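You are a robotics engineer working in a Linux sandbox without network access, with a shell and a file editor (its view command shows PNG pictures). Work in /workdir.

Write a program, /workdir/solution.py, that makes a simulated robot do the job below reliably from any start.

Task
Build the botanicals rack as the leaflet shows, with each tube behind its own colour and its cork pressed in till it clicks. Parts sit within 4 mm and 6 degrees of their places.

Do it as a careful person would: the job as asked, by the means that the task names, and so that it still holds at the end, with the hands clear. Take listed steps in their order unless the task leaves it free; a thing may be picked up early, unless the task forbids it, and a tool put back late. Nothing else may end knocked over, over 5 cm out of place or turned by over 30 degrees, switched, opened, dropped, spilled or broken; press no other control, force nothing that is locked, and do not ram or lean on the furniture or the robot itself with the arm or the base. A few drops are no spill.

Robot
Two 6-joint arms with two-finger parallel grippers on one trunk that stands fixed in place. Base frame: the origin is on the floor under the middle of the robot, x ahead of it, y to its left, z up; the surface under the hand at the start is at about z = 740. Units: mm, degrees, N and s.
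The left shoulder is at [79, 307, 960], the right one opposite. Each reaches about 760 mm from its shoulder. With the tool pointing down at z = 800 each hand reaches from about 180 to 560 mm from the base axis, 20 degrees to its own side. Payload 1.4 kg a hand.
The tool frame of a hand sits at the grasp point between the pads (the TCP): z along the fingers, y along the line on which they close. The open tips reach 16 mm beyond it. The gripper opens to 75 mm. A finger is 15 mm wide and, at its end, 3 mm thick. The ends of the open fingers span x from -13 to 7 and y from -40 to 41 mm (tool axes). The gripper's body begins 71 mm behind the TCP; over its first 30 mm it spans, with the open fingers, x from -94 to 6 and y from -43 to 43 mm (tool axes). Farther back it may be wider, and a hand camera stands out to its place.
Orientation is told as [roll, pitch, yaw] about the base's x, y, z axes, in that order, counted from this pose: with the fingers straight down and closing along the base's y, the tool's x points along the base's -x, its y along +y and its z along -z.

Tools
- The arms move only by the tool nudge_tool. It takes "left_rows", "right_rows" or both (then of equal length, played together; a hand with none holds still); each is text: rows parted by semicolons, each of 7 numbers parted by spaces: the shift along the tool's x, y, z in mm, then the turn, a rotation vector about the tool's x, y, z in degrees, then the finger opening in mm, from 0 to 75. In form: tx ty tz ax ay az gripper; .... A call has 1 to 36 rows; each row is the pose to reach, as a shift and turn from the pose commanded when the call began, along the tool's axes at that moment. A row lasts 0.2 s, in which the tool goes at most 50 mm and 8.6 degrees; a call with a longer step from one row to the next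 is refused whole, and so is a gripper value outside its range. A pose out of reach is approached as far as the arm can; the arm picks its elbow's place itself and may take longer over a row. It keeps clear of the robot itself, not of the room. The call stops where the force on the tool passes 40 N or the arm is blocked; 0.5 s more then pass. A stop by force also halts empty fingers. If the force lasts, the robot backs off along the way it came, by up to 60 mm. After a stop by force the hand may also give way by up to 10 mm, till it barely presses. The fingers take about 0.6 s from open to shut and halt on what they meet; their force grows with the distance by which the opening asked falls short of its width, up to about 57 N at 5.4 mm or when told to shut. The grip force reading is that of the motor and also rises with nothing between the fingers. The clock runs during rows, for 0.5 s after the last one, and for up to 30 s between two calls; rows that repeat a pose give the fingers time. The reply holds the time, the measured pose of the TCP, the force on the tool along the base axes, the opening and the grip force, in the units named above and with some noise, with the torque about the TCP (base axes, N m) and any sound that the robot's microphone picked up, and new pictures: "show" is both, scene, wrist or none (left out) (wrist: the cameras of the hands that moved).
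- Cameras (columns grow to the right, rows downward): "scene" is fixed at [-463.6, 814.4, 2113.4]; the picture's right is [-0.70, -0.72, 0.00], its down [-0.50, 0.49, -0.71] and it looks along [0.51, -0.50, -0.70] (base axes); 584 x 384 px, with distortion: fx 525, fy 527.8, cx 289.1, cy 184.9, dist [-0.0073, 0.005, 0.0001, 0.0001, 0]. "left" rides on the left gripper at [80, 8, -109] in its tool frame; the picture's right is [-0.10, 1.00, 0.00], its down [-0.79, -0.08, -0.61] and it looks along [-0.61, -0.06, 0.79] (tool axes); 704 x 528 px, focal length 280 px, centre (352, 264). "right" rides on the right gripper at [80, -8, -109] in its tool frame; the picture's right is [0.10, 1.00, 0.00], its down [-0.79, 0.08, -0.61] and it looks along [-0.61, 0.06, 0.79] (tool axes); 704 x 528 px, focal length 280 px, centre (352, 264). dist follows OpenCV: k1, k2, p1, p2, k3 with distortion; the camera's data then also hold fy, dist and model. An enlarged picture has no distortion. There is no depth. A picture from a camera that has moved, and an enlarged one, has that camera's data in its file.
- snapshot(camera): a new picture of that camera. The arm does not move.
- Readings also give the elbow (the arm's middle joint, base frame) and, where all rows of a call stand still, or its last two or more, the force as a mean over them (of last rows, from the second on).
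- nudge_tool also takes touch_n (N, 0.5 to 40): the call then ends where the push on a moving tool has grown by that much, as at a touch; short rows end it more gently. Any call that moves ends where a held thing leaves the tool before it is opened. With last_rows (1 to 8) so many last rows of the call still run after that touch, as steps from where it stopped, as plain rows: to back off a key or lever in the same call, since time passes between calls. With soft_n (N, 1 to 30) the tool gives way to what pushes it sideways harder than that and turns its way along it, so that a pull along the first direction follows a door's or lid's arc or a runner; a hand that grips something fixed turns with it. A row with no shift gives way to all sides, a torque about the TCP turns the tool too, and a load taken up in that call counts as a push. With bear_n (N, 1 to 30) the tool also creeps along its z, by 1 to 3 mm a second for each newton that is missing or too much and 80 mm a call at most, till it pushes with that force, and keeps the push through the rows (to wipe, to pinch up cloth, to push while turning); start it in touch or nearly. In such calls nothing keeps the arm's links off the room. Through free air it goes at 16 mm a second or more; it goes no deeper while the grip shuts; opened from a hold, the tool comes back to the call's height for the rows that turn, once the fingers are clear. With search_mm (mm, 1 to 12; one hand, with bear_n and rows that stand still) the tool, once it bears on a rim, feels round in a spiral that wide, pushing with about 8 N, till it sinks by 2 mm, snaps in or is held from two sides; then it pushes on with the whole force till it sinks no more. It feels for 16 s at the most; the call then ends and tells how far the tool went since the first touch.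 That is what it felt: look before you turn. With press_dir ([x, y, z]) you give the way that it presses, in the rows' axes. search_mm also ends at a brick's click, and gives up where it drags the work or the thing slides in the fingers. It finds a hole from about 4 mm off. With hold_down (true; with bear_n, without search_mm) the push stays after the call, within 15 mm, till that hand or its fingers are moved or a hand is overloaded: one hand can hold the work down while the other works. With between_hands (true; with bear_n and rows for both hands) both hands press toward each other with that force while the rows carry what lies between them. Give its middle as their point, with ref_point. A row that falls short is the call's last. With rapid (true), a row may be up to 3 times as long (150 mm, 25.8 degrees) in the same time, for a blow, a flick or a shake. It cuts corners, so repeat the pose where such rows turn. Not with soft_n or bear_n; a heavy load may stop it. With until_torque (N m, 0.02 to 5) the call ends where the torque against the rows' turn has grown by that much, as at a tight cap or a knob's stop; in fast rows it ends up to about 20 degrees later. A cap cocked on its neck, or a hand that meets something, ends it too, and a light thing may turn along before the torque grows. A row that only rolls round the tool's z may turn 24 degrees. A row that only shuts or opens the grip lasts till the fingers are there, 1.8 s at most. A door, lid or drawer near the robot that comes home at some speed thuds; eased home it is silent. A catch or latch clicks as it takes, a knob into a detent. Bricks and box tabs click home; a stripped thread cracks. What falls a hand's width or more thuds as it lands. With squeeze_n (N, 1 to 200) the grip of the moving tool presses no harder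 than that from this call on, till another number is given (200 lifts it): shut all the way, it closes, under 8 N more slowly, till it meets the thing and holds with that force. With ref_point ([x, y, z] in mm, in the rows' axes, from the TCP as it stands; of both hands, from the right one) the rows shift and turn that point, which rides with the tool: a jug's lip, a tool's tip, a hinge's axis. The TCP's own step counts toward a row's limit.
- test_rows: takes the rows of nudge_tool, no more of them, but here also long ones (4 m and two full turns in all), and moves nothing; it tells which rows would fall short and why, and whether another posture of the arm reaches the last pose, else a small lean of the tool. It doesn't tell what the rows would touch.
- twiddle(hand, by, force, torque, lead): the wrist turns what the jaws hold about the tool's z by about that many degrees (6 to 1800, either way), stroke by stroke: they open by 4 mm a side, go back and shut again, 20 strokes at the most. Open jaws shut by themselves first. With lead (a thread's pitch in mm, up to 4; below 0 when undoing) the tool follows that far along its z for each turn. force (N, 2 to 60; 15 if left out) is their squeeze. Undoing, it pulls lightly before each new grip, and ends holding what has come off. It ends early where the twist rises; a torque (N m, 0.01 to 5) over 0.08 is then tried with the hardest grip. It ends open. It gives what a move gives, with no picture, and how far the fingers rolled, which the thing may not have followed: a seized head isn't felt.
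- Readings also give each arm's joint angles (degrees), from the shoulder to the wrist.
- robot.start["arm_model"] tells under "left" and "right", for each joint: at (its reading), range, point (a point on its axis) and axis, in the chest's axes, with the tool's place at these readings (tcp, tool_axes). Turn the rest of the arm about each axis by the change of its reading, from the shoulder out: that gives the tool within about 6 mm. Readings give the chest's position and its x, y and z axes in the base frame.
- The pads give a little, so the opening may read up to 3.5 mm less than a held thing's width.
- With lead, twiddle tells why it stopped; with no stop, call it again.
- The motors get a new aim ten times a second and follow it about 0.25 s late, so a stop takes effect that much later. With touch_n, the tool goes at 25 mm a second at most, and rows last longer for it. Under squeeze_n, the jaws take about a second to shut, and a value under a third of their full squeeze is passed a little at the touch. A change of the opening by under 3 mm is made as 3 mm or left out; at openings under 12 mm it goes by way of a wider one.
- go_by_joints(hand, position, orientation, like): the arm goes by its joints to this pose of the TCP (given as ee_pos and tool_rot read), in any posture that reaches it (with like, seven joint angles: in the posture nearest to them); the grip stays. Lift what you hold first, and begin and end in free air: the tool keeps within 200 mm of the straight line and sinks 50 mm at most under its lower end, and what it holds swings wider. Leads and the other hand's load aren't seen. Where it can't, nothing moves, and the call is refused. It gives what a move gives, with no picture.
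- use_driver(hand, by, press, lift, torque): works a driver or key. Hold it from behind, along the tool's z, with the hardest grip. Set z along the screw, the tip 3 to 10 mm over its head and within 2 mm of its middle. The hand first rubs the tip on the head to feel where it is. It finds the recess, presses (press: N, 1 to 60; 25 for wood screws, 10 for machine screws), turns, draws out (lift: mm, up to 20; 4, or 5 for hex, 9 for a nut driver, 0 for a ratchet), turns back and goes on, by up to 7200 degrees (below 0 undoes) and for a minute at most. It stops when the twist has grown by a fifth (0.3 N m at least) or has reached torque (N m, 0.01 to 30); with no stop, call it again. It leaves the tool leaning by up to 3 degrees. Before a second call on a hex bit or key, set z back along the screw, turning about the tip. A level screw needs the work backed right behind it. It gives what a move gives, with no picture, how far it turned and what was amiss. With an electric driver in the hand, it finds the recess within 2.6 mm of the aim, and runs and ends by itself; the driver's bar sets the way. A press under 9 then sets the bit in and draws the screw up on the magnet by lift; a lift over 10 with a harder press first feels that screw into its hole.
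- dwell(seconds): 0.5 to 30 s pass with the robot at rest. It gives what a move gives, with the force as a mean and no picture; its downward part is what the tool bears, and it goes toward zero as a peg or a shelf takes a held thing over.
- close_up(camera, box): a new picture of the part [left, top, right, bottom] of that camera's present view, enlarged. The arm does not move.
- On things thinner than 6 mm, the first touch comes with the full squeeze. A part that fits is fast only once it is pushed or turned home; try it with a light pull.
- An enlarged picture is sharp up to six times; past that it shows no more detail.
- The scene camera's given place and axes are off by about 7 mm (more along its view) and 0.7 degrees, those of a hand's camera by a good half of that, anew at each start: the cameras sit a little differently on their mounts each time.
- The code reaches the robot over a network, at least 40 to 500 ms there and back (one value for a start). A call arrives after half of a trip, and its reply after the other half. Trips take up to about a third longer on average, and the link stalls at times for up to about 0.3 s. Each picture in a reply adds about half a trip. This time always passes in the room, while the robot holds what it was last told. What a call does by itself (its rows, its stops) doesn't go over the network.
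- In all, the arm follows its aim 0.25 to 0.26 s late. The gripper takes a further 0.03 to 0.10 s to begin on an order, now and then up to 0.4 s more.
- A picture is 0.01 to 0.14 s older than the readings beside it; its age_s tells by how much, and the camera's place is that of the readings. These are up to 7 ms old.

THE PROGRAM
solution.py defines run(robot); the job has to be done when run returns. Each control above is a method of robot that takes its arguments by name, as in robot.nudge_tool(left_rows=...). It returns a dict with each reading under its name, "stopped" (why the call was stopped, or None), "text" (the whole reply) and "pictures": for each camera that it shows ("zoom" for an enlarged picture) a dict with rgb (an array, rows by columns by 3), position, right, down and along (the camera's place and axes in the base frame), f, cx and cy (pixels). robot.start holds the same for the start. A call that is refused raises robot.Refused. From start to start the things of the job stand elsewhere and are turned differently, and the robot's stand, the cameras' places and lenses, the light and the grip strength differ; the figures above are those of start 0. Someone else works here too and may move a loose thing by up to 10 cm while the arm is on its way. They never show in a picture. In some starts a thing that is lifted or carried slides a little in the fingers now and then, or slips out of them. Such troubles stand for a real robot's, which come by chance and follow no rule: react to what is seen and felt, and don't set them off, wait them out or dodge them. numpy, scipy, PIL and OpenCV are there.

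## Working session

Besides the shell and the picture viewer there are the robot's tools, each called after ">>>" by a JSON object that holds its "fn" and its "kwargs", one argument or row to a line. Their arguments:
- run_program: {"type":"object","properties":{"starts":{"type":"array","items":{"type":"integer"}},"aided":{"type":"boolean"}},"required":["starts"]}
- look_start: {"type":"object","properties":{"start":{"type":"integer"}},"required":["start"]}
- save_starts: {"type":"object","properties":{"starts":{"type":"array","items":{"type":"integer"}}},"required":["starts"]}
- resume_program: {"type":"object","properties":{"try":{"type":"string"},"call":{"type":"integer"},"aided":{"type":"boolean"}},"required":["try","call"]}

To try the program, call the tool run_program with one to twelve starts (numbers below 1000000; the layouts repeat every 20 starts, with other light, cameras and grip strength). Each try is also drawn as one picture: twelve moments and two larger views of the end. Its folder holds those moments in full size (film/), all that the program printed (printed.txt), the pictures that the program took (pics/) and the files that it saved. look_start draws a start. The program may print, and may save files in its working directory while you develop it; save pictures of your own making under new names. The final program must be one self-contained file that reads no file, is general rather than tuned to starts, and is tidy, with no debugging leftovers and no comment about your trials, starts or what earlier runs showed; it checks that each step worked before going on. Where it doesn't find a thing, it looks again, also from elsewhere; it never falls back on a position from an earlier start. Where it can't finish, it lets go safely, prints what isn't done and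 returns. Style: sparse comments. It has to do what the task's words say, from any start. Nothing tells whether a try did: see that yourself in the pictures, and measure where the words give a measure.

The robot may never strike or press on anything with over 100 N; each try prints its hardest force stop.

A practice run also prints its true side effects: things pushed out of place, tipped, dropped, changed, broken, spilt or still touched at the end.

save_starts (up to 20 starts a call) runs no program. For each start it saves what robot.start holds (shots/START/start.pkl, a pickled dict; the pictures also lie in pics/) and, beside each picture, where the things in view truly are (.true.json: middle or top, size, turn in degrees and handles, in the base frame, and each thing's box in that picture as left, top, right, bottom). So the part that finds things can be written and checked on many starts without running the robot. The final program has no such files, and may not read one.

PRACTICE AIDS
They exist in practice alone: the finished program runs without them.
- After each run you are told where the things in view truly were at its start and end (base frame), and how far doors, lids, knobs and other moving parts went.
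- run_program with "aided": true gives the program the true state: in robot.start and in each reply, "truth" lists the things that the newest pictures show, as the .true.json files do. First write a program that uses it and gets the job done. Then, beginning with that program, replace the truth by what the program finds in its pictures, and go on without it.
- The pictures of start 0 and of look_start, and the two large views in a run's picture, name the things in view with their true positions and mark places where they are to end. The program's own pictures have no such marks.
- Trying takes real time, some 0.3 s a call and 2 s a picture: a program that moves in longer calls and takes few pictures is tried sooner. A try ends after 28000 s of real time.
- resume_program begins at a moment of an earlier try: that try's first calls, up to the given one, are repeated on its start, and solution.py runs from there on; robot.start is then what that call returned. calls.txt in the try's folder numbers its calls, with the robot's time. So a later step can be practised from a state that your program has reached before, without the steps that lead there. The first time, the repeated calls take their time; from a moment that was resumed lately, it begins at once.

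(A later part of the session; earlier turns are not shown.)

View /tmp/m.png

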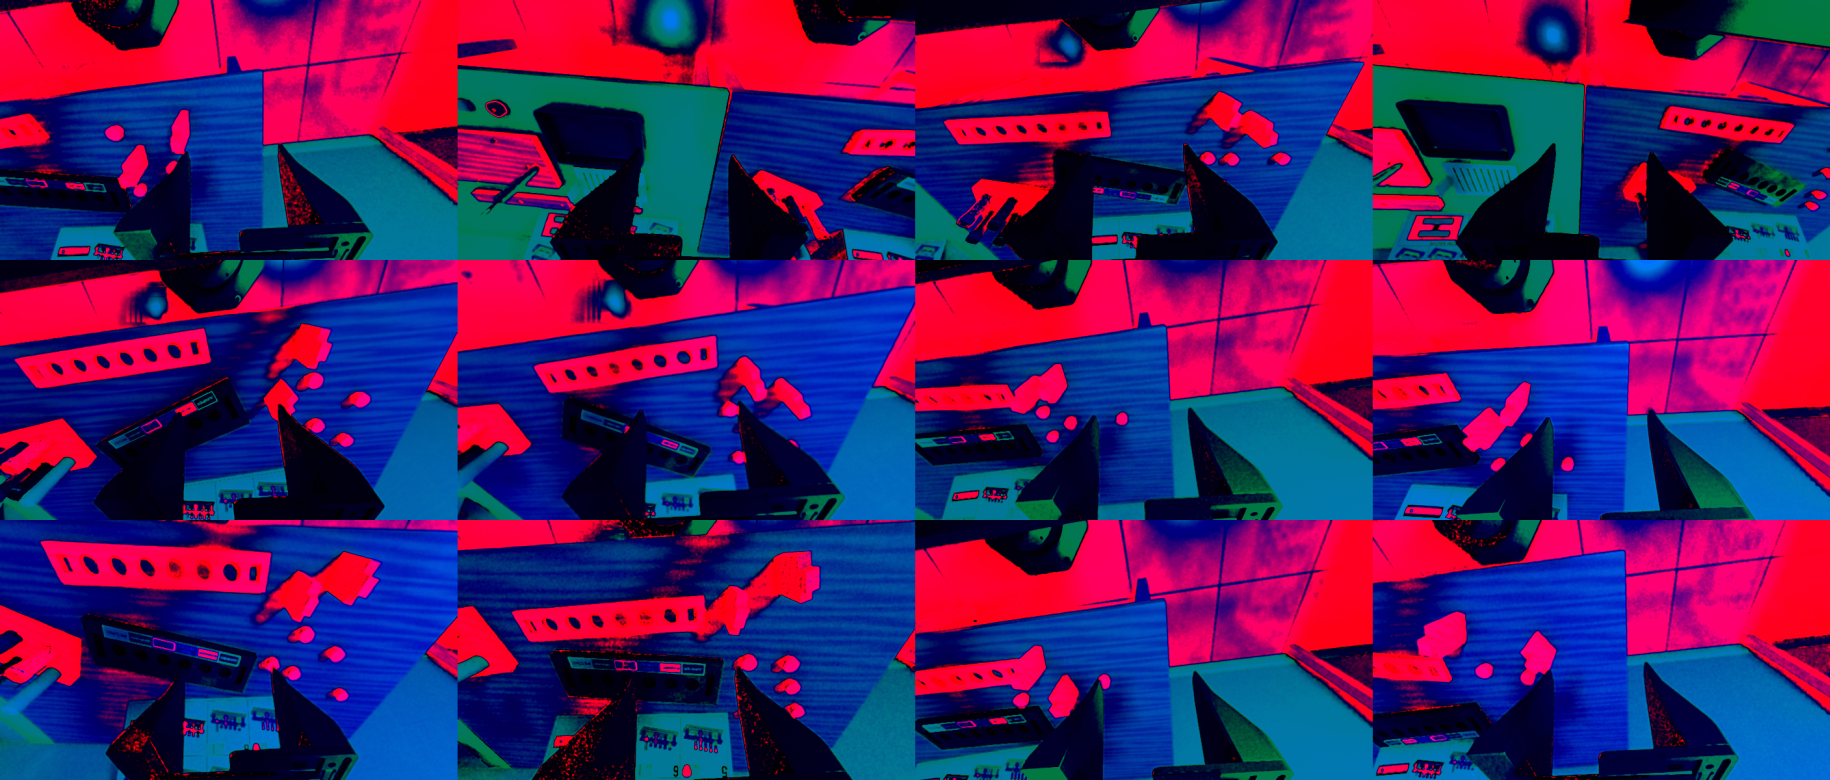

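```bash
cd /workdir; ls; ls dev runs; wc -l dev/*.py
```

```text
dev
pics
runs
shots
solution.py
start0
dev:
e1.py
e2.py
e3.py
explib.py
fing.pkl
fing2.pkl
fingfit.py
kdata.pkl
kin.py
lib.py
mont.py
off.py
p1_geom.py
p2_see.py
p3_things.py

runs:
002_start5
003_start5
004_start1
005_start1
006_start0
006_start18
006_start2
006_start3
006_start6
006_start7
   21 dev/e1.py
   33 dev/e2.py
   20 dev/e3.py
   25 dev/explib.py
   59 dev/fingfit.py
   47 dev/kin.py
   38 dev/lib.py
    8 dev/mont.py
   46 dev/off.py
  145 dev/p1_geom.py
  307 dev/p2_see.py
   32 dev/p3_things.py
  781 total
```

```bash
cd /workdir; cat dev/p1_geom.py dev/p2_see.py
```

```text
"""Builds the botanicals rack: sides, rail, tubes, corks, pestle."""
import itertools

import cv2
import numpy as np
from scipy.spatial.transform import Rotation

TABLE = 740.0
HANDS = ("left", "right")
SIGN = {"left": 1, "right": -1}
UP = np.array([0.0, 0.0, 1.0])
DOWNWARD = np.diag([-1.0, 1.0, -1.0])
DEG = np.pi / 180
norm = np.linalg.norm


# ---------------------------------------------------------------- geometry

def exp_rot(v):
    return cv2.Rodrigues(np.asarray(v, float).reshape(3, 1))[0]


def log_rot(R):
    return Rotation.from_matrix(R).as_rotvec()


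def rot_y(degrees):
    return exp_rot([0, degrees * DEG, 0])


def rot_z(degrees):
    return exp_rot([0, 0, degrees * DEG])


def frame(R=None, p=(0, 0, 0)):
    T = np.eye(4)
    T[:3, 3] = p
    if R is not None:
        T[:3, :3] = R
    return T


def shift(x=0.0, y=0.0, z=0.0):
    return frame(None, (x, y, z))


def inv(T):
    return frame(T[:3, :3].T, -T[:3, :3].T @ T[:3, 3])


def apply(T, points):
    return np.asarray(points, float) @ T[:3, :3].T + T[:3, 3]


def step_frame(x):
    return frame(exp_rot(x[:3]), x[3:6])


def frame_step(T):
    return np.r_[log_rot(T[:3, :3]), T[:3, 3]]


def adjoint(T):
    """Carries a small step (turn, shift) from T's own axes to its parent's."""
    R, A = T[:3, :3], np.zeros((6, 6))
    A[:3, :3] = A[3:, 3:] = R
    A[3:, :3] = np.cross(T[:3, 3], R.T).T
    return A


def standing(x, y, yaw, z=TABLE):
    return frame(rot_z(yaw), (x, y, z))


def yaw_of(T):
    return np.degrees(np.arctan2(T[1, 0], T[0, 0]))


def lean_of(T):
    return np.degrees(np.arccos(np.clip(T[2, 2], -1, 1)))


def wrap(angle, period=360):
    return (angle + period / 2) % period - period / 2


def unit(v):
    return v / (norm(v, axis=-1, keepdims=True) + 1e-12)


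def tool_pose(p, yaw=0.0, tilt=0.0):
    """Fingers down, leaning by tilt so that they point along the heading yaw."""
    return frame(rot_z(yaw) @ rot_y(-tilt) @ DOWNWARD, p)


def between(A, B, t):
    turn = log_rot(A[:3, :3].T @ B[:3, :3])
    return frame(A[:3, :3] @ exp_rot(turn * t), A[:3, 3] + t * (B[:3, 3] - A[:3, 3]))


def orthonormal(M):
    u, _, vt = np.linalg.svd(M)
    return u @ vt


def spread(turn, move):
    """Information matrix of a pose known to so many degrees and millimetres."""
    return np.diag(1 / np.r_[np.ones(3) * turn * DEG, np.ones(3) * move] ** 2)


class Chain:
    """Kinematics of one arm, from the robot's own arm model."""
    JOINTS = [0, 1, 3, 4, 5, 6]

    def __init__(self, start, hand):
        model = start["arm_model"][hand]
        chest = frame(np.array(start["chest axes"]).T, start["chest position"])
        self.at = np.array(model["at"])[self.JOINTS]
        self.range = np.array(model["range"])[self.JOINTS]
        self.points = apply(chest, np.array(model["point"])[self.JOINTS])
        self.axes = unit(np.array(model["axis"])[self.JOINTS] @ chest[:3, :3].T)
        self.home = frame(orthonormal(chest[:3, :3] @ np.array(model["tool_axes"]).T),
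                          apply(chest, model["tcp"]))

    def forward(self, q):
        T, points, axes = np.eye(4), [], []
        for point, axis, turn in zip(self.points, self.axes, (q - self.at) * DEG):
            points.append(T[:3, :3] @ point + T[:3, 3])
            axes.append(T[:3, :3] @ axis)
            R = exp_rot(axis * turn)
            T = T @ frame(R, point - R @ point)
        return T @ self.home, np.array(points), np.array(axes)

    def solve(self, T, q=None):
        """Joint angles for a pose, and how far they fall short of it."""
        q = np.array([0, 30, 80, 60, 90, 0] if q is None else q, float)
        for _ in range(40):
            F, points, axes = self.forward(q)
            error = np.r_[T[:3, 3] - F[:3, 3], 200 * log_rot(T[:3, :3] @ F[:3, :3].T)]
            if norm(error) < 0.05:
                break
            jac = np.vstack([np.cross(axes, F[:3, 3] - points).T, 200 * axes.T])
            dq = np.linalg.solve(jac.T @ jac + 25 * np.eye(6), jac.T @ error) / DEG
            q = np.clip(q + dq * min(1, 25 / abs(dq).max()), *self.range.T)
        return q, norm(error)


# ------------------------------------------------- pictures and edge fitting
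# An edge sample is a row: point, direction, outward direction, kind of contrast.

ANY, DARK, LIGHT, WARM = range(4)
COLOURS = {
    "slate": lambda v, r, g: (-0.4 - v, 0.1 - r - g, r + 0.35, g + 0.45),
    "wood": lambda v, r, g: (r + g - 0.25, 2 * r - 0.06, g - 0.02, (1.05 - g) / 2),
    "blue": lambda v, r, g: (-0.38 - g, -0.05 - r),
    "brown": lambda v, r, g: (r - 0.08, g - 0.3, 0.95 - g),
    "pink": lambda v, r, g: (r - 0.2, -0.05 - g),
    "yellow": lambda v, r, g: (g - 0.85, r + 0.2, 0.25 - r),
    "green": lambda v, r, g: (-0.22 - r, g - 0.15),
    "white": lambda v, r, g: (v + 0.7, -0.06 - r - g, r + 0.3, g + 0.35),
}


class View:
    """A hand camera's picture; cam is the best guess of where it was taken."""

    def __init__(self, picture, hand, q, tool, width):
        self.rgb = picture["rgb"].astype(np.float32)
        self.f = picture["f"]
        self.centre = np.array([picture["cx"], picture["cy"]]) - 0.5
        self.size = np.array(self.rgb.shape[1::-1])
        self.hand, self.q, self.tool, self.width = hand, q, tool, width
        self.cam = self.mount = self.free = None
        self.grey = self.rgb @ np.float32([0.35, 0.5, 0.15])
        soft = np.log(cv2.GaussianBlur(self.rgb, (0, 0), 0.9) + 4)
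        self.tones = soft @ np.float32([[0.35, 1, 0], [0.5, -1, 1], [0.15, 0, -1]])
        self.warm = self.tones[..., 1] + self.tones[..., 2]
        self.table, self.maps = None, {}

    def pixels(self, X):
        return X[..., :2] / np.maximum(X[..., 2:], 1) * self.f + self.centre

    def project(self, points):
        return self.pixels(apply(inv(self.cam), points))

    def on_level(self, uv, z):
        ray = self.cam[:3, :3] @ np.r_[(np.asarray(uv) - self.centre) / self.f, 1]
        return self.cam[:3, 3] + ray * (z - self.cam[2, 3]) / min(ray[2], -1e-3)

    def set_mount(self, mount):
        """Also marks the pixels that the gripper hides."""
        self.mount = mount
        hidden = np.zeros(self.rgb.shape[:2], np.uint8)
        for part in gripper_parts(self.width, SIGN[self.hand]):
            uv = np.clip(self.pixels(apply(inv(mount), part)), -9000, 9000)
            cv2.fillConvexPoly(hidden, cv2.convexHull(np.int32(uv.round())), 1)
        grow = 2 * int(self.f / 200) + 3
        self.free = 1 - cv2.dilate(hidden, np.ones((grow, grow), np.uint8)).astype(np.float32)

    def table_tone(self):
        """Brightness, red over green and green over blue (logarithms) of the bare table."""
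        uv, seen = self.level(TABLE, np.array([230.0, -420.0]), (55, 140), 6)
        tones = sample(self.tones, uv)[seen > 0.9]
        if len(tones) < 60:
            tones = self.tones.reshape(-1, 3)[::50]
        low, high = np.percentile(tones[:, 0], [45, 85])
        return np.median(tones[(tones[:, 0] >= low) & (tones[:, 0] <= high)], 0)

    def colour(self, name):
        """How well each pixel fits a colour, from -1 to 1, judged against the table."""
        if name not in self.maps:
            if self.table is None:
                self.table = self.table_tone()
            fit = np.min(COLOURS[name](*np.moveaxis(self.tones - self.table, -1, 0)), axis=0)
            self.maps[name] = np.clip(fit * 10, -1, 1).astype(np.float32)
        return self.maps[name]

    def level(self, z, corner, shape, step):
        """Pixels of a level grid at height z, and where that grid is in sight."""
        grid = np.moveaxis(np.indices(shape), 0, -1) * step + corner
        X = apply(inv(self.cam), np.dstack([grid, np.full(shape, z)]))
        uv = self.pixels(X)
        return uv, sample(self.free, uv) * (X[..., 2] > 20)


def sample(image, uv):
    flat = np.clip(uv, -9999, 9999).astype(np.float32)
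    flat = flat.reshape(-1, flat.shape[-2] if flat.ndim > 2 else 1, 2)
    out = cv2.remap(image, flat[..., 0], flat[..., 1], cv2.INTER_LINEAR)
    return out.reshape(uv.shape[:-1] + image.shape[2:])


def box_corners(xs, ys, zs):
    return np.array(list(itertools.product(xs, ys, zs)), float)


def gripper_parts(width, sign):
    """Convex pieces of the gripper in the tool's axes."""
    tip = [[6, 0, 16], [-5, 0, 16], [6, 3.3, 13], [6, 7.5, -12], [6, 0, -12], [-29, 0, -12]]
    root = [[6, 7.5, -12], [6, 0, -12], [-29, 0, -12], [-62, 0, -48], [6, 24, -50],
            [6, 25, -66], [6, 0, -66], [-62, 25, -66]]
    parts = [(np.array(piece) + [0, width / 2, 0]) * [1, side, 1]
             for side in (-1, 1) for piece in (tip, root)]
    parts.append(box_corners((4, -90), (sign * (width / 2 - 40), sign * (width / 2 + 25)), (-58, -72)))
    parts.append(box_corners((-4, -90), (-44, 44), (-62, -100)))
    return parts


def line(a, b, out, kind, pitch=4.0, margin=1.5):
    a, b = np.array(a, float), np.array(b, float)
    length = norm(b - a)
    n = max(1, int((length - 2 * margin) / pitch + 0.5))
    along = margin + (np.arange(n) + 0.5) / n * (length - 2 * margin)
    rest = np.r_[(b - a) / length, out, kind]
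    return np.c_[a + along[:, None] * rest[:3], np.tile(rest, (n, 1))]


def rectangle(x, y, z, hx, hy, kind, pitch=4.0):
    return np.vstack(
        [line((x + s * hx, y - hy, z), (x + s * hx, y + hy, z), (s, 0, 0), kind, pitch) for s in (-1, 1)]
        + [line((x - hx, y + s * hy, z), (x + hx, y + s * hy, z), (0, s, 0), kind, pitch) for s in (-1, 1)])


def arc(x, y, z, r, kind, start=0.0, end=2 * np.pi, n=16, rise=0.0):
    a = start + (np.arange(n) + 0.5) / n * (end - start)
    c, s, o = np.cos(a), np.sin(a), np.zeros(n)
    return np.c_[x + r * c, y + r * s, z + o, -s, c, o, c, s, rise + o, kind + o]


def box_edges(low, high, eye, kind, inner=None, pitch=4.0):
    """Outline of a box seen from eye; with inner, also the edges between seen faces."""
    ends, rows = (np.array(low, float), np.array(high, float)), []
    for i, j, si, sj in itertools.product(range(3), range(3), (0, 1), (0, 1)):
        if i >= j:
            continue
        seen = [(eye[k] - ends[s][k]) * (2 * s - 1) > 0 for k, s in ((i, si), (j, sj))]
        if not any(seen) or (all(seen) and inner is None):
            continue
        a, b, out = ends[0].copy(), ends[1].copy(), np.zeros(3)
        a[i] = b[i] = ends[si][i]
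        a[j] = b[j] = ends[sj][j]
        out[i], out[j] = 2 * si - 1, 2 * sj - 1
        rows.append(line(a, b, out, inner if all(seen) else kind, pitch))
    return np.vstack(rows)


def hides(solids, eye, points):
    """Which points lie behind any of the solids (pose, low, high, round) seen from eye."""
    hidden = np.zeros(len(points), bool)
    for T, low, high, is_round in solids:
        o = apply(inv(T), eye)
        d = apply(inv(T), points) - o + 1e-9
        t0, t1 = (np.array(low) - o) / d, (np.array(high) - o) / d
        enter, leave = np.minimum(t0, t1).max(1), np.maximum(t0, t1).min(1)
        if is_round:
            a, b = (d[:, :2] ** 2).sum(1), d[:, :2] @ o[:2]
            gap = b * b - a * (o[:2] @ o[:2] - high[0] ** 2)
            root = np.sqrt(np.maximum(gap, 0))
            enter = np.maximum(enter, (-b - root) / a)
            leave = np.where(gap > 0, np.minimum(leave, (root - b) / a), -1)
        hidden |= (enter < leave) & (leave > 0) & (enter < 1 - 0.7 / norm(d, axis=1))
    return hidden


def find_edges(view, uv, along, out, kinds, reach):
    """Offset along out (pixels) and clearness of the best edge near each sample."""
    step = max(0.5, reach / 16)
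    s = np.arange(-int(reach / step) - 4, int(reach / step) + 5) * step
    spots = uv[:, None] + s[None, :, None] * out[:, None]
    offsets = np.array([-2, -1, 0, 1, 2]) * max(0.8, view.f / 500)
    grey, warm = (sum(sample(image, spots + k * along[:, None]) for k in offsets) / 5
                  for image in (view.grey, view.warm))

    def slope(p):
        return (p[:, 4:] + 2 * p[:, 3:-1] - 2 * p[:, 1:-3] - p[:, :-4]) / 4

    dg, dw, level = slope(grey), slope(warm), (grey[:, 4:] + grey[:, :-4]) / 2 + 25
    s, kinds = s[2:-2], kinds[:, None]
    sharp = np.select([kinds == DARK, kinds == LIGHT, kinds == WARM],
                      [dg / level, -dg / level, abs(dg) / level * 0.6 - dw * 0.8],
                      np.hypot(dg / level, dw * 0.6))
    peak = (sharp[:, 1:-1] >= sharp[:, :-2]) & (sharp[:, 1:-1] >= sharp[:, 2:])
    score = np.sqrt(np.clip(sharp[:, 1:-1], 0, None)) * np.exp(-0.5 * (s[1:-1] / reach) ** 2) * peak
    i, rows = score.argmax(1) + 1, np.arange(len(uv))
    tied = np.where((kinds == DARK) | (kinds == LIGHT), sharp * level / level[rows, i][:, None], sharp)
    a, b, c = tied[rows, i - 1], tied[rows, i], tied[rows, i + 1]
    offset = s[i] + step * np.clip((a - c) / np.minimum(2 * (a - 2 * b + c), -1e-6), -1.5, 1.5)
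    return offset, np.clip((b - 0.015) / 0.05, 0, 1) * (score.max(1) > 0)


def edge_matches(view, T, edges, solids, reach):
    """Pairs the samples of a thing at pose T with edges in the picture."""
    to_cam = inv(view.cam) @ T
    X = apply(to_cam, edges[:, :3])
    uv = view.pixels(X)
    along = unit(view.pixels(apply(to_cam, edges[:, :3] + 0.2 * edges[:, 3:6])) - uv)
    out = along[:, ::-1] * [1, -1]
    outward = view.pixels(apply(to_cam, edges[:, :3] + 0.2 * edges[:, 6:9])) - uv
    out *= np.where((out * outward).sum(1) < 0, -1, 1)[:, None]
    keep = (X[:, 2] > 15) & ((uv > 5) & (uv < view.size - 6)).all(1)
    if view.free is not None:
        for side in (-2, 2):
            keep &= sample(view.free, uv + side * out) > 0.5
    keep &= ~hides(solids, view.cam[:3, 3], apply(T, edges[:, :3]))
    if not keep.any():
        return np.zeros((0, 3)), np.zeros((0, 2)), np.zeros((0, 2)), np.zeros(0)
    offset, clear = find_edges(view, uv[keep], along[keep], out[keep], edges[keep, 9], reach)
    return edges[keep, :3], uv[keep] + offset[:, None] * out[keep], out[keep], clear


class Fit:
    """A fitted pose: info is what the pictures alone tell, good the share of edges met."""

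    def __init__(self, T, info, good, count):
        self.T, self.info, self.good, self.count = T, info, good, count


def fit_pose(views, T, edges_of, prior, reaches=(6, 3, 2), solids=(), anchor=None):
    """Moves a thing's pose until its edges lie on those in the views."""
    anchor = T if anchor is None else anchor
    for reach in reaches:
        matches = []
        for view in views:
            zoom = view.f / 280
            edges = edges_of(apply(inv(T), view.cam[:3, 3]))
            matches.append((view, zoom ** 0.5) + edge_matches(
                view, T, edges, solids, reach * zoom ** (1 if reach > 2 else 0.6)))
        for scale in (reach / 2, reach / 3, reach / 5, reach / 5):
            info, pull, met, count = np.zeros((6, 6)), np.zeros(6), 0.0, 0
            for view, coarse, P, target, out, clear in matches:
                to_cam = inv(view.cam) @ T
                X = apply(to_cam, P)
                miss = ((view.pixels(X) - target) * out).sum(1) / coarse
                G = np.c_[out, -(out * X[:, :2]).sum(1) / X[:, 2]] * view.f / X[:, 2:] / coarse
                G = G @ to_cam[:3, :3]
                jac = np.c_[np.cross(P, G), G]
                weight = clear / (1 + (miss / scale) ** 2) ** 1.5 / (2.5 * scale) ** 2
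                info += jac.T @ (jac * weight[:, None])
                pull += jac.T @ (weight * miss)
                met += ((abs(miss) < 0.9) & (clear > 0.2)).sum()
                count += len(P)
            T = T @ step_frame(-np.linalg.solve(info + prior, pull + prior @ frame_step(inv(anchor) @ T)))
    return Fit(T, info, met / max(count, 1), count)


def search(views, probes, low, high, step, yaws, count=3, apart=25):
    """Best (score, pose) places for a thing, told by probes (colour, point, weight)."""
    pad = int(max(norm(p[:2]) for _, p, _ in probes) / step) + 2
    shape = np.int32((np.array(high) - low) / step) + 1
    levels = {}
    for name, z in {(name, p[2]) for name, p, _ in probes}:
        total, votes = 0, 0
        for view in views:
            uv, seen = view.level(TABLE + z, np.array(low) - pad * step, tuple(shape + 2 * pad), step)
            total, votes = total + sample(view.colour(name), uv) * seen, votes + seen
        levels[name, z] = total / np.maximum(votes, 1)
    scores = np.zeros((len(yaws), *shape), np.float32)
    for score, yaw in zip(scores, yaws):
        cells = np.int32(np.round(apply(frame(rot_z(yaw)), [p for _, p, _ in probes]) / step)) + pad
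        for (name, p, weight), (i, j, _) in zip(probes, cells):
            score += weight * levels[name, p[2]][i:i + shape[0], j:j + shape[1]]
    best, turn = cv2.GaussianBlur(scores.max(0), (0, 0), 0.7), scores.argmax(0)
    found = []
    for _ in range(count):
        i, j = np.unravel_index(best.argmax(), best.shape)
        found.append((best[i, j] / sum(abs(w) for _, _, w in probes),
                      standing(low[0] + i * step, low[1] + j * step, yaws[turn[i, j]])))
        cv2.circle(best, (int(j), int(i)), int(apart / step), -1e3, -1)
    return found


def probes_at(name, weight, xs, ys, zs):
    return [(name, tuple(p), weight) for p in box_corners(xs, ys, zs)]


# ------------------------------------------------------ the camera's mount

FINGER_OUTLINE = (
    (-1, -1, [[6.07, -3.28, 11.87], [5.99, -5.07, 2.0], [6.18, -7.51, -12.47], [6.21, -19.4, -41.1]]),
    (-1, 1, [[9.13, -0.66, 14.13], [-4.3, -0.22, 15.53], [-17.85, -0.36, 1.24], [-37.33, -1.68, -20.17]]),
    (1, 1, [[5.91, 3.03, 11.82], [5.94, 6.9, -9.99], [6.16, 7.48, -13.09], [6.12, 13.92, -28.36],
            [5.99, 22.12, -47.59]]),
    (1, -1, [[4.49, 0.03, 15.63], [-5.03, -0.07, 15.44], [-17.83, -0.1, 0.69], [-30.99, 0.83, -13.56],
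             [-39.91, 1.43, -23.57]]))


def finger_edges(width, hand):
    rows = []
    for side, out, corners in FINGER_OUTLINE:
        corners = (np.array(corners) + [0, side * width / 2, 0]) * [1, SIGN[hand], 1]
        rows += [line(a, b, (0, out * SIGN[hand], 0), DARK, 3, 0.5) for a, b in zip(corners, corners[1:])]
    return np.vstack(rows)


def fit_mount(views, nominal):
    """The camera's pose in the tool's axes, from the open fingers' outline."""
    edges = finger_edges(np.mean([v.width for v in views]), views[0].hand)
    shifts = box_corners(np.arange(-11, 12), np.arange(-11, 12), np.arange(-22, 23, 2))
    X = apply(inv(nominal), edges[:, :3])
    score = 0
    for view in views:
        uv = view.pixels(X)
        along = unit(view.pixels(apply(inv(nominal), edges[:, :3] + edges[:, 3:6])) - uv)
        out = along[:, ::-1] * [1, -1]
        out *= 2 * np.sign(out[:, :1] * edges[:, 7:8])
        light = np.log(cv2.GaussianBlur(view.grey, (0, 0), 1.2) + 10)
        uv = view.pixels(X - shifts[:, None])
        score = score + np.clip(sample(light, uv + out) - sample(light, uv - out), -0.3, 0.6).mean(1)
    guess = nominal @ shift(*shifts[score.argmax()])
    for view in views:
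        view.cam, view.free = np.eye(4), None
    return inv(fit_pose(views, inv(guess), lambda eye: edges, spread(0.25, 8), (3, 2, 2)).T)
```

```bash
cd /workdir; cat dev/p3_things.py dev/lib.py dev/explib.py dev/e3.py; cat /tmp/t10.py /tmp/t12.py
```

```text
# ------------------------------------------------------------- the parts
# Each part's own frame stands in the middle of its underside.

BASE_TOP, SLOT_X = 24.0, 140.0
HOLES = np.array([-105.0, -63.0, -21.0, 21.0, 63.0, 105.0])
BASE_MARKS = np.vstack(
    [rectangle(0, -35, BASE_TOP + 0.2, 126, 11, LIGHT)]
    + [rectangle(s * SLOT_X, 0, BASE_TOP, 7.5, 25.5, DARK) for s in (-1, 1)]
    + [arc(x, 0, BASE_TOP, 13.5, DARK) for x in HOLES])


def base_edges(eye):
    return np.vstack([box_edges((-160, -50, 0), (160, 50, BASE_TOP), eye, DARK), BASE_MARKS])


LABELS = ("blue", "brown", "pink", "yellow", "green", "white")
BASE_PROBES = (
    [p for name, x in zip(LABELS, HOLES) for p in probes_at(name, 1, (x - 8, x + 8), (-39, -31), [BASE_TOP])]
    + probes_at("slate", 0.6, np.linspace(-145, 145, 7), (-12, 15, 38), [BASE_TOP])
    + probes_at("slate", -0.6, np.linspace(-120, 120, 4), (-75, 75), [0]))
AREA = np.array([170.0, -620.0]), np.array([700.0, 520.0])


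def search_base(view, solids=()):
    best = None
    for _, T in search([view], BASE_PROBES, (220, -300), (680, 260), 4, np.arange(0, 360, 3), 2):
        fit = fit_pose([view], T, base_edges, spread(4, 20), (14, 10, 7, 5, 3, 2, 2), solids)
        if best is None or fit.good * fit.count > best.good * best.count:
            best = fit
    return best
import glob,pickle,json,os
for f in sorted(glob.glob('/workdir/dev/p[1-9]_*.py')): exec(compile(open(f).read(),f,'exec'))
np.set_printoptions(precision=2,suppress=True,linewidth=170)
def cam_of(p): return frame(orthonormal(np.array([p['right'],p['down'],p['along']]).T),p['position'])
def read_pose(r,h): return frame(Rotation.from_euler('xyz',r[h+'_tool_rot'],degrees=True).as_matrix()@DOWNWARD,r[h+'_ee_pos'])
def loadv(run):
    L=pickle.load(open(glob.glob(f'/workdir/runs/{run}/log.pkl')[0],'rb')); out=[]; last=None
    for name,k,r in L:
        if 'left_ee_pos' in r: last=r
        for c,p in (r.get('pictures') or {}).items():
            h=k['camera'] if c=='zoom' else c
            if h=='scene': continue
            v=View(p,h,np.array(last[h+'_joint angles'])[Chain.JOINTS],read_pose(last,h),last[h+'_gripper_width'])
            v.given=cam_of(p); v.tag=name; v.r=last; v.cmd=k.get('cmd',{}).get(h); out.append(v)
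    return L,out
def overlay(v,T,E,im=None,col=(255,0,0),s=1,solids=(),gam=.7):
    if im is None: im=cv2.resize((255*(v.rgb/255)**gam).astype('u1'),None,fx=s,fy=s,interpolation=cv2.INTER_CUBIC)
    if callable(E): E=E(apply(inv(T),v.cam[:3,3]))
    P=apply(T,E[:,:3]); P=P[~hides(solids,v.cam[:3,3],P)]
    for u in (v.project(P)+.5)*s-.5:
        if abs(u).max()<5000: cv2.circle(im,tuple(np.int32(np.round(u*16))),14,col,-1,cv2.LINE_AA,4)
    return im
def show(ims,n=3,name='/tmp/m.png',s=1):
    if isinstance(ims,np.ndarray): ims=[ims]; n=1
    h=max(i.shape[0] for i in ims); w=max(i.shape[1] for i in ims)
    ims=[cv2.copyMakeBorder(np.ascontiguousarray(i).astype('u1'),0,h-i.shape[0],0,w-i.shape[1],0) for i in ims]
    while len(ims)%n: ims.append(np.zeros_like(ims[0]))
    im=np.vstack([np.hstack(ims[i:i+n]) for i in range(0,len(ims),n)])
    if s!=1: im=cv2.resize(im,None,fx=s,fy=s,interpolation=cv2.INTER_AREA)
    cv2.imwrite(name,np.ascontiguousarray(im[...,::-1]))
def truth(s):
    out=[]
    for c in ('scene','left','right'):
        for x in json.load(open(f'/workdir/shots/{s%20}/pics/000_{c}.true.json'))['things']:
            if not any(o['name']==x['name'] and o['centre']==x['centre'] for o in out): out.append(x)
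    return out
def tpose(t): return standing(*t['centre'][:2],t['yaw'],t['foot_top_z'][0])
def dstep(T): x=frame_step(T); return np.r_[x[:3]/DEG,x[3:]]
LOG=[]
class Bot:
    def __init__(s,robot):
        s.robot=robot; s.r=robot.start; s.K={h:Kin(robot.start,h) for h in ('left','right')}
        s.cmd={h:pose(s.r,h) for h in ('left','right')}
        for h in s.cmd: s.cmd[h][:3,:3]=R0
        s.grip={'left':75,'right':75}
        LOG.append(('start',{},robot.start))
    def call(s,name,tag='',**k):
        r=getattr(s.robot,name)(**k)
        if 'left_ee_pos' in r: s.r=r
        LOG.append((name+':'+tag,dict(k,cmd={h:s.cmd[h].copy() for h in s.cmd}),r)); return r
    def move(s,h,T,grip=None,step=30,hold=0,tag='',**k):
        if grip is not None: s.grip[h]=grip
        D=inv(s.cmd[h])@T; w=np.degrees(logr(D[:3,:3])); t=D[:3,3]
        n=int(max(1,np.ceil(np.linalg.norm(t)/step),np.ceil(np.linalg.norm(w)/6)))
        rows=[np.r_[t*min(i,n)/n,w*min(i,n)/n,s.grip[h]] for i in range(1,n+1+hold)]
        s.cmd[h]=T.copy()
        r=s.call('nudge_tool',tag,**{h+'_rows':'; '.join(' '.join('%.3f'%v for v in r) for r in rows)},**k)
        E=inv(T)@pose(r,h)
        print(h,tag,np.round(T[:3,3],1),'err',np.round(pose(r,h)[:3,3]-T[:3,3],1),np.round(np.degrees(logr(E[:3,:3])),1),'F',r[h+'_contact_force'],'w',r[h+'_gripper_width'],r['stopped'])
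        return r
    def save(s):
        pickle.dump(LOG,open('log.pkl','wb'))
def find(r,n): return [t for t in r['truth'] if n in t['name']]
def run(robot):
    b=Bot(robot)
    tr=robot.start['truth']
    if isinstance(tr,dict): tr=tr['things']
    g=lambda n:[t for t in tr if n in t['name']]
    B=np.array(g('base')[0]['centre'])
    rng=np.random.default_rng(int(B[0]))
    b.move('right',tool([260,-420,1000],0,0)); b.move('left',tool([260,420,1000],0,0))
    for h,sg in (('left',1),('right',-1)):
        for i in range(20):
            while True:
                p=np.array([rng.uniform(B[0]-140,B[0]),B[1]+sg*rng.uniform(-120,150),rng.uniform(850 if h=='left' else 925,980)])
                az=np.degrees(np.arctan2(p[1]-sg*300,p[0]-60)); yaw=az+sg*rng.uniform(-40,50); tilt=rng.uniform(0,40)
                if p[1]*sg>B[1]*sg+60 or abs(yaw)>50 or p[1]<-120: p[2]=max(p[2],925)
                T=tool(p,yaw,tilt); q,e=b.K[h].ik(T,[0,30,80,60,90,0])
                c=ap(T,[80,0,-109]); x=ap(inv(T@T_(rv(np.radians([-29.5,-29.5,86])),[80,0,-109])),B)
                if e<1 and q[2]>25 and c[0]>215 and abs(q[3])<82 and abs(x[0]/x[2])<.8 and -.8<x[1]/x[2]<.05: break
            b.move(h,T,grip=[75,50,30,14][i%4],hold=1,show='wrist',tag=str(i))
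        b.move(h,tool([260,sg*420,1000],0,0),grip=75)
    b.save()
import sys,time; sys.path.insert(0,'/workdir/dev')
from lib import *
data=[]; bad=[]
for s in (0,2,3,6,7,18):
    L,V=loadv(f'006_start{s}'); B=tpose([t for t in truth(s) if 'base' in t['name']][0])
    for h in HANDS:
        vs=[v for v in V if v.hand==h]
        nom=inv(vs[0].tool)@vs[0].given
        M=fit_mount([v for v in vs if v.width>74][:4],nom)
        o=[]; t=time.time()
        for v in vs[1:]:
            v.set_mount(M); v.cam=v.given@inv(nom)@M
            f=search_base(v); C=B@inv(f.T)@v.cam
            tool=v.given@inv(nom); e=dstep(inv(tool)@C@inv(M))
            o.append(f'{f.good:.2f}')
            if f.good>.55: data.append((s,h,v.q,tool,C@inv(M),f.info,v.cmd,v.r[h+'_contact_force'],f.T,v.cam,M))
            else: bad.append(overlay(v,f.T,base_edges))
        print(s,h,dstep(inv(nom)@M),' '.join(o),round((time.time()-t)/20,2))
pickle.dump(data,open('/workdir/dev/kdata.pkl','wb'))
if bad: show(bad[:12],4,s=.7)
import sys,time; sys.path.insert(0,'/workdir/dev')
from lib import *
data=pickle.load(open('/workdir/dev/kdata.pkl','rb'))
st=pickle.load(open('/workdir/shots/0/start.pkl','rb'))
for key in [(2,'left'),(3,'left'),(3,'right'),(18,'left'),(18,'right'),(7,'left'),(6,'left')]:
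    K=Chain(st,key[1]); rows=[]
    D=[d for d in data if d[:2]==key]
    for s,h,q,tool,true,info,cmd,F,*_ in D:
        e=dstep(inv(tool)@true); _,P,A=K.forward(q)
        rows.append((e,tool[:3,:3]@e[:3],true[:3,3]-tool[:3,3],A.T,np.cross(A,tool[:3,3]-P).T*DEG,q,tool))
    med=np.median([r[0] for r in rows],0); rows=[r for r in rows if norm((r[0]-med)[:3])<2 and norm((r[0]-med)[3:])<12]
    print(key,len(rows),'tool',np.mean([r[0] for r in rows],0),np.std([r[0] for r in rows],0),'world sd',np.std([np.r_[r[1],r[2]] for r in rows],0))
    A=np.vstack([r[3] for r in rows]); y=np.concatenate([r[1] for r in rows]); x=np.linalg.lstsq(A,y,rcond=1e-3)[0]
    print('   rot by joint offsets',x,'res',(A@x-y).reshape(-1,3).std(0))
    if key in((2,'left'),(3,'right')):
        for r in rows: print('     ',r[5].round(0),r[0],r[2])
```

View /workdir/start0/pics/000_scene.png

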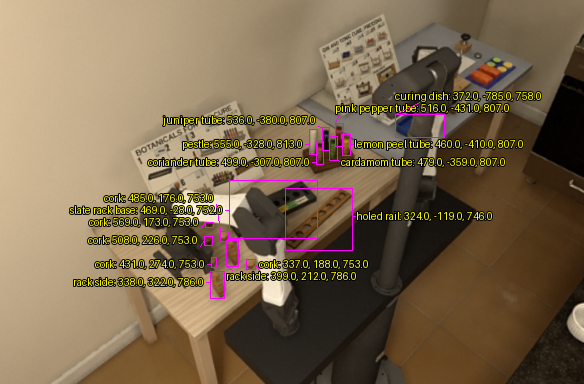

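```bash
cd /workdir; python3 /tmp/t12.py; ls runs/005_start1 runs/005_start1/pics | head -80; cat dev/e2.py
```

```text
(2, 'left') 9 tool [-1.81  3.94  0.21  4.69 10.64  4.89] [0.6  0.27 0.39 2.41 2.59 2.84] world sd [0.26 0.35 0.21 1.94 2.18 3.68]
   rot by joint offsets [0.17 1.42 1.42 1.42 1.21 0.2 ] res [0.07 0.12 0.17]
      [ 34.  27.  84.  69.  89. -12.] [-0.44  4.21 -0.41  4.98 10.37 -0.23] [ 3.97 10.8   0.03]
      [37. 35. 77. 54. 93. 17.] [-2.39  3.67  0.09  2.35 13.58  4.89] [ 3.61 13.05 -5.54]
      [34. 52. 45. 77. 90.  6.] [-1.64  4.3   0.15  6.91  7.81  2.69] [-2.02  9.99 -3.48]
      [ 32.  15.  93.  41. 103.  22.] [-2.4   3.43  1.05  4.96  8.72  8.88] [  1.77   8.41 -10.27]
      [34. 27. 90. 35. 96. 13.] [-2.07  3.79  0.32  5.49 12.76  7.59] [ 3.24 12.24 -9.51]
      [ 29.  15. 100.  45.  89.  -1.] [-1.15  4.26 -0.06  5.19  8.62  4.4 ] [ 1.32  9.11 -5.98]
      [27. 38. 54. 80. 91. 15.] [-2.05  4.    0.14  0.09  7.15  2.23] [ 1.71  6.9  -2.37]
      [32. 39. 65. 60. 92. 12.] [-2.09  4.    0.    3.34 11.89  5.36] [ 2.51 11.62 -6.33]
      [ 46.   7. 101.  39.  97.  13.] [-2.03  3.82  0.61  8.9  14.85  8.2 ] [  5.13  14.07 -11.94]
(3, 'left') 19 tool [-0.92  1.61  2.64  2.77  4.69  3.33] [0.87 0.54 0.42 1.2  1.33 1.41] world sd [0.47 0.46 0.25 1.96 1.09 1.58]
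   rot by joint offsets [-0.03  0.65  0.65  0.65  0.9  -2.64] res [0.15 0.19 0.15]
(3, 'right') 17 tool [-1.37  1.9   4.6   5.5  -2.76  1.41] [1.02 0.62 0.36 3.94 3.03 1.67] world sd [0.85 0.59 0.66 1.51 3.64 2.44]
   rot by joint offsets [-0.61  0.69  0.69  0.69 -1.72  4.07] res [0.13 0.21 0.21]
      [37. 19. 88. 72. 91. 39.] [ 0.2   2.15  4.86  1.53 -7.21  1.71] [-1.77 -7.18 -1.61]
      [  8.  -0. 111.  51.  81. -29.] [-2.41  0.92  4.98  3.38  1.31 -0.68] [-3.49 -1.07 -0.54]
      [ 6. 22. 86. 72. 91. 15.] [-1.21  2.15  4.73 -0.87  0.31 -1.65] [0.9  0.19 1.65]
      [ 19.  31.  76.  72.  91. -23.] [-2.41  1.1   5.    5.31 -1.87  0.92] [-2.64 -4.97 -0.94]
      [ 15.   0. 106.  57.  96.  16.] [-1.05  2.44  4.31  2.59 -0.59  1.38] [-2.04 -0.55 -2.12]
      [11. 28. 74. 74. 91. -2.] [-1.81  1.97  4.68  0.9  -0.8  -0.04] [-0.7  -0.98  0.01]
      [40. 12. 99. 45. 93.  4.] [-1.36  2.28  4.31 11.   -5.07  2.09] [-4.44 -9.45 -6.48]
      [46. 11. 99. 44. 99. 18.] [-0.66  2.59  3.98 10.34 -7.24  3.09] [ -3.78 -10.09  -7.27]
      [  7.  -1. 111.  55.  85. -22.] [-2.25  1.16  4.87  3.02  1.59 -0.71] [-3.48 -0.17 -0.16]
      [ 34.   9. 105.  52. 106.  45.] [ 0.55  2.54  4.16  2.17 -7.02  4.19] [-2.18 -6.8  -4.54]
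      [39. 27. 79. 58. 94. 11.] [-0.87  2.42  4.5   8.45 -6.08  2.78] [-3.6  -8.86 -4.97]
      [ 29.  14. 104.  36. 101.  19.] [-0.92  2.49  3.88  6.15 -4.74  3.74] [-3.04 -5.3  -6.08]
      [ 43.  41.  57.  81.  90. -26.] [-2.76  1.24  4.95 10.67 -1.76  3.23] [ -2.01 -10.57  -3.42]
      [ 26. -11. 126.  35.  79. -21.] [-2.15  1.29  4.74  8.89  0.78 -0.56] [-5.68 -5.55 -4.1 ]
      [ 28.   6. 113.  37.  89.  -4.] [-1.55  1.82  4.63  8.51 -3.42  0.74] [-4.48 -6.93 -4.06]
      [ 38.  30.  80.  65.  87. -32.] [-2.83  1.06  5.14 10.52 -0.41  1.58] [-3.1  -9.85 -2.59]
      [29. 32. 71. 72. 95. 38.] [ 0.22  2.74  4.43  0.99 -4.7   2.16] [-1.49 -4.56 -2.18]
(18, 'left') 20 tool [-0.96 -0.25  0.93 -1.52 -0.29 -1.2 ] [0.21 0.69 0.2  1.44 1.44 0.95] world sd [0.1  0.29 0.27 1.25 0.97 1.32]
   rot by joint offsets [ 1.08 -0.05 -0.05 -0.05  1.54  0.04] res [0.16 0.29 0.2 ]
(18, 'right') 20 tool [ 0.16  1.62 -0.85  1.31 -3.65  1.56] [0.73 0.22 0.38 1.41 1.52 1.38] world sd [0.33 0.27 0.14 1.61 1.47 1.41]
   rot by joint offsets [-0.2   0.6   0.6   0.6  -0.32 -0.78] res [0.13 0.23 0.13]
(7, 'left') 19 tool [-2.36 -0.6   0.31 -0.25 -2.86 -0.88] [0.48 0.66 0.2  1.13 1.18 1.26] world sd [0.2  0.42 0.26 1.24 1.01 1.09]
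   rot by joint offsets [ 0.63 -0.4  -0.4  -0.4   2.43  0.34] res [0.21 0.35 0.21]
(6, 'left') 20 tool [0.06 0.15 1.65 5.4  5.68 1.74] [0.19 0.3  0.19 2.1  2.39 0.93] world sd [0.48 0.34 0.13 1.18 1.27 1.21]
   rot by joint offsets [-0.36  0.05  0.05  0.05 -0.27 -1.97] res [0.2  0.24 0.17]
runs/005_start1:
calls.txt
film
film.png
log.pkl
pics
printed.txt
solution.py

runs/005_start1/pics:
000_left.json
000_left.png
000_right.json
000_right.png
000_scene.json
000_scene.png
001_left.json
001_left.png
002_zoom.json
002_zoom.png
003_left.json
003_left.png
005_zoom.json
005_zoom.png
009_left.json
009_left.png
010_zoom.json
010_zoom.png
011_left.json
011_left.png
012_right.json
012_right.png
014_zoom.json
014_zoom.png
015_right.json
015_right.png
016_zoom.json
016_zoom.png
017_right.json
017_right.png
018_zoom.json
018_zoom.png
019_right.json
019_right.png
021_zoom.json
021_zoom.png
024_right.json
024_right.png
027_right.json
027_right.png
030_right.json
030_right.png
032_right.json
032_right.png
035_right.json
035_right.png
def run(robot):
    b=Bot(robot)
    tr=robot.start['truth']
    if isinstance(tr,dict): tr=tr['things']
    g=lambda n:[t for t in tr if n in t['name']]
    B=np.array(g('base')[0]['centre'])
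    def zoom(h,P,half):
        p=b.r['pictures'][h]; C=cam_T(p); x=ap(inv(C),P); u=x[0]/x[2]*p['f']+352; v=x[1]/x[2]*p['f']+264
        u=np.clip(u,half,704-half); v=np.clip(v,.75*half,528-.75*half)
        b.call('close_up',camera=h,box=[int(u-half),int(v-.75*half),int(u+half),int(v+.75*half)])
    S=np.array(g('side')[1]['centre']); Cc=np.array(g('cork')[2]['centre'])
    b.move('left',tool(S+[-10,0,110],0,10),show='wrist'); zoom('left',S,150)
    b.move('left',tool(S+[0,40,80],-70,45),show='wrist'); zoom('left',S,150)
    b.move('left',tool(S+[0,40,150],0,0))
    b.move('left',tool(Cc+[-20,0,120],0,30))
    b.move('left',tool(Cc+[-20,0,40],0,35),show='wrist'); zoom('left',Cc,90)
    b.move('left',tool([300,250,950],0,0),show='wrist')
    for n in ('lemon','pestle'):
        U=np.array(g(n)[0]['centre'])
        b.move('right',tool(U+[-30,0,170],0,20),show='wrist'); zoom('right',U+[0,0,30],150)
        b.move('right',tool(U+[-30,0,110],0,40),show='wrist'); zoom('right',U+[0,0,30],150)
    b.move('right',tool([300,-300,1000],0,0))
    b.move('left',tool([320,120,930],0,0))
    b.move('right',tool([320,-130,1060],90,35),show='wrist')
    b.move('left',tool([320,130,930],-90,0))
    b.call('snapshot',camera='right')
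    b.move('left',tool([320,130,930],-90,0),grip=25,hold=3)
    b.call('snapshot',camera='right')
    b.move('left',tool([320,130,930],0,0))
    b.call('snapshot',camera='right')
    b.move('left',tool([320,130,930],60,0),grip=75)
    b.call('snapshot',camera='right')
    b.save()
```

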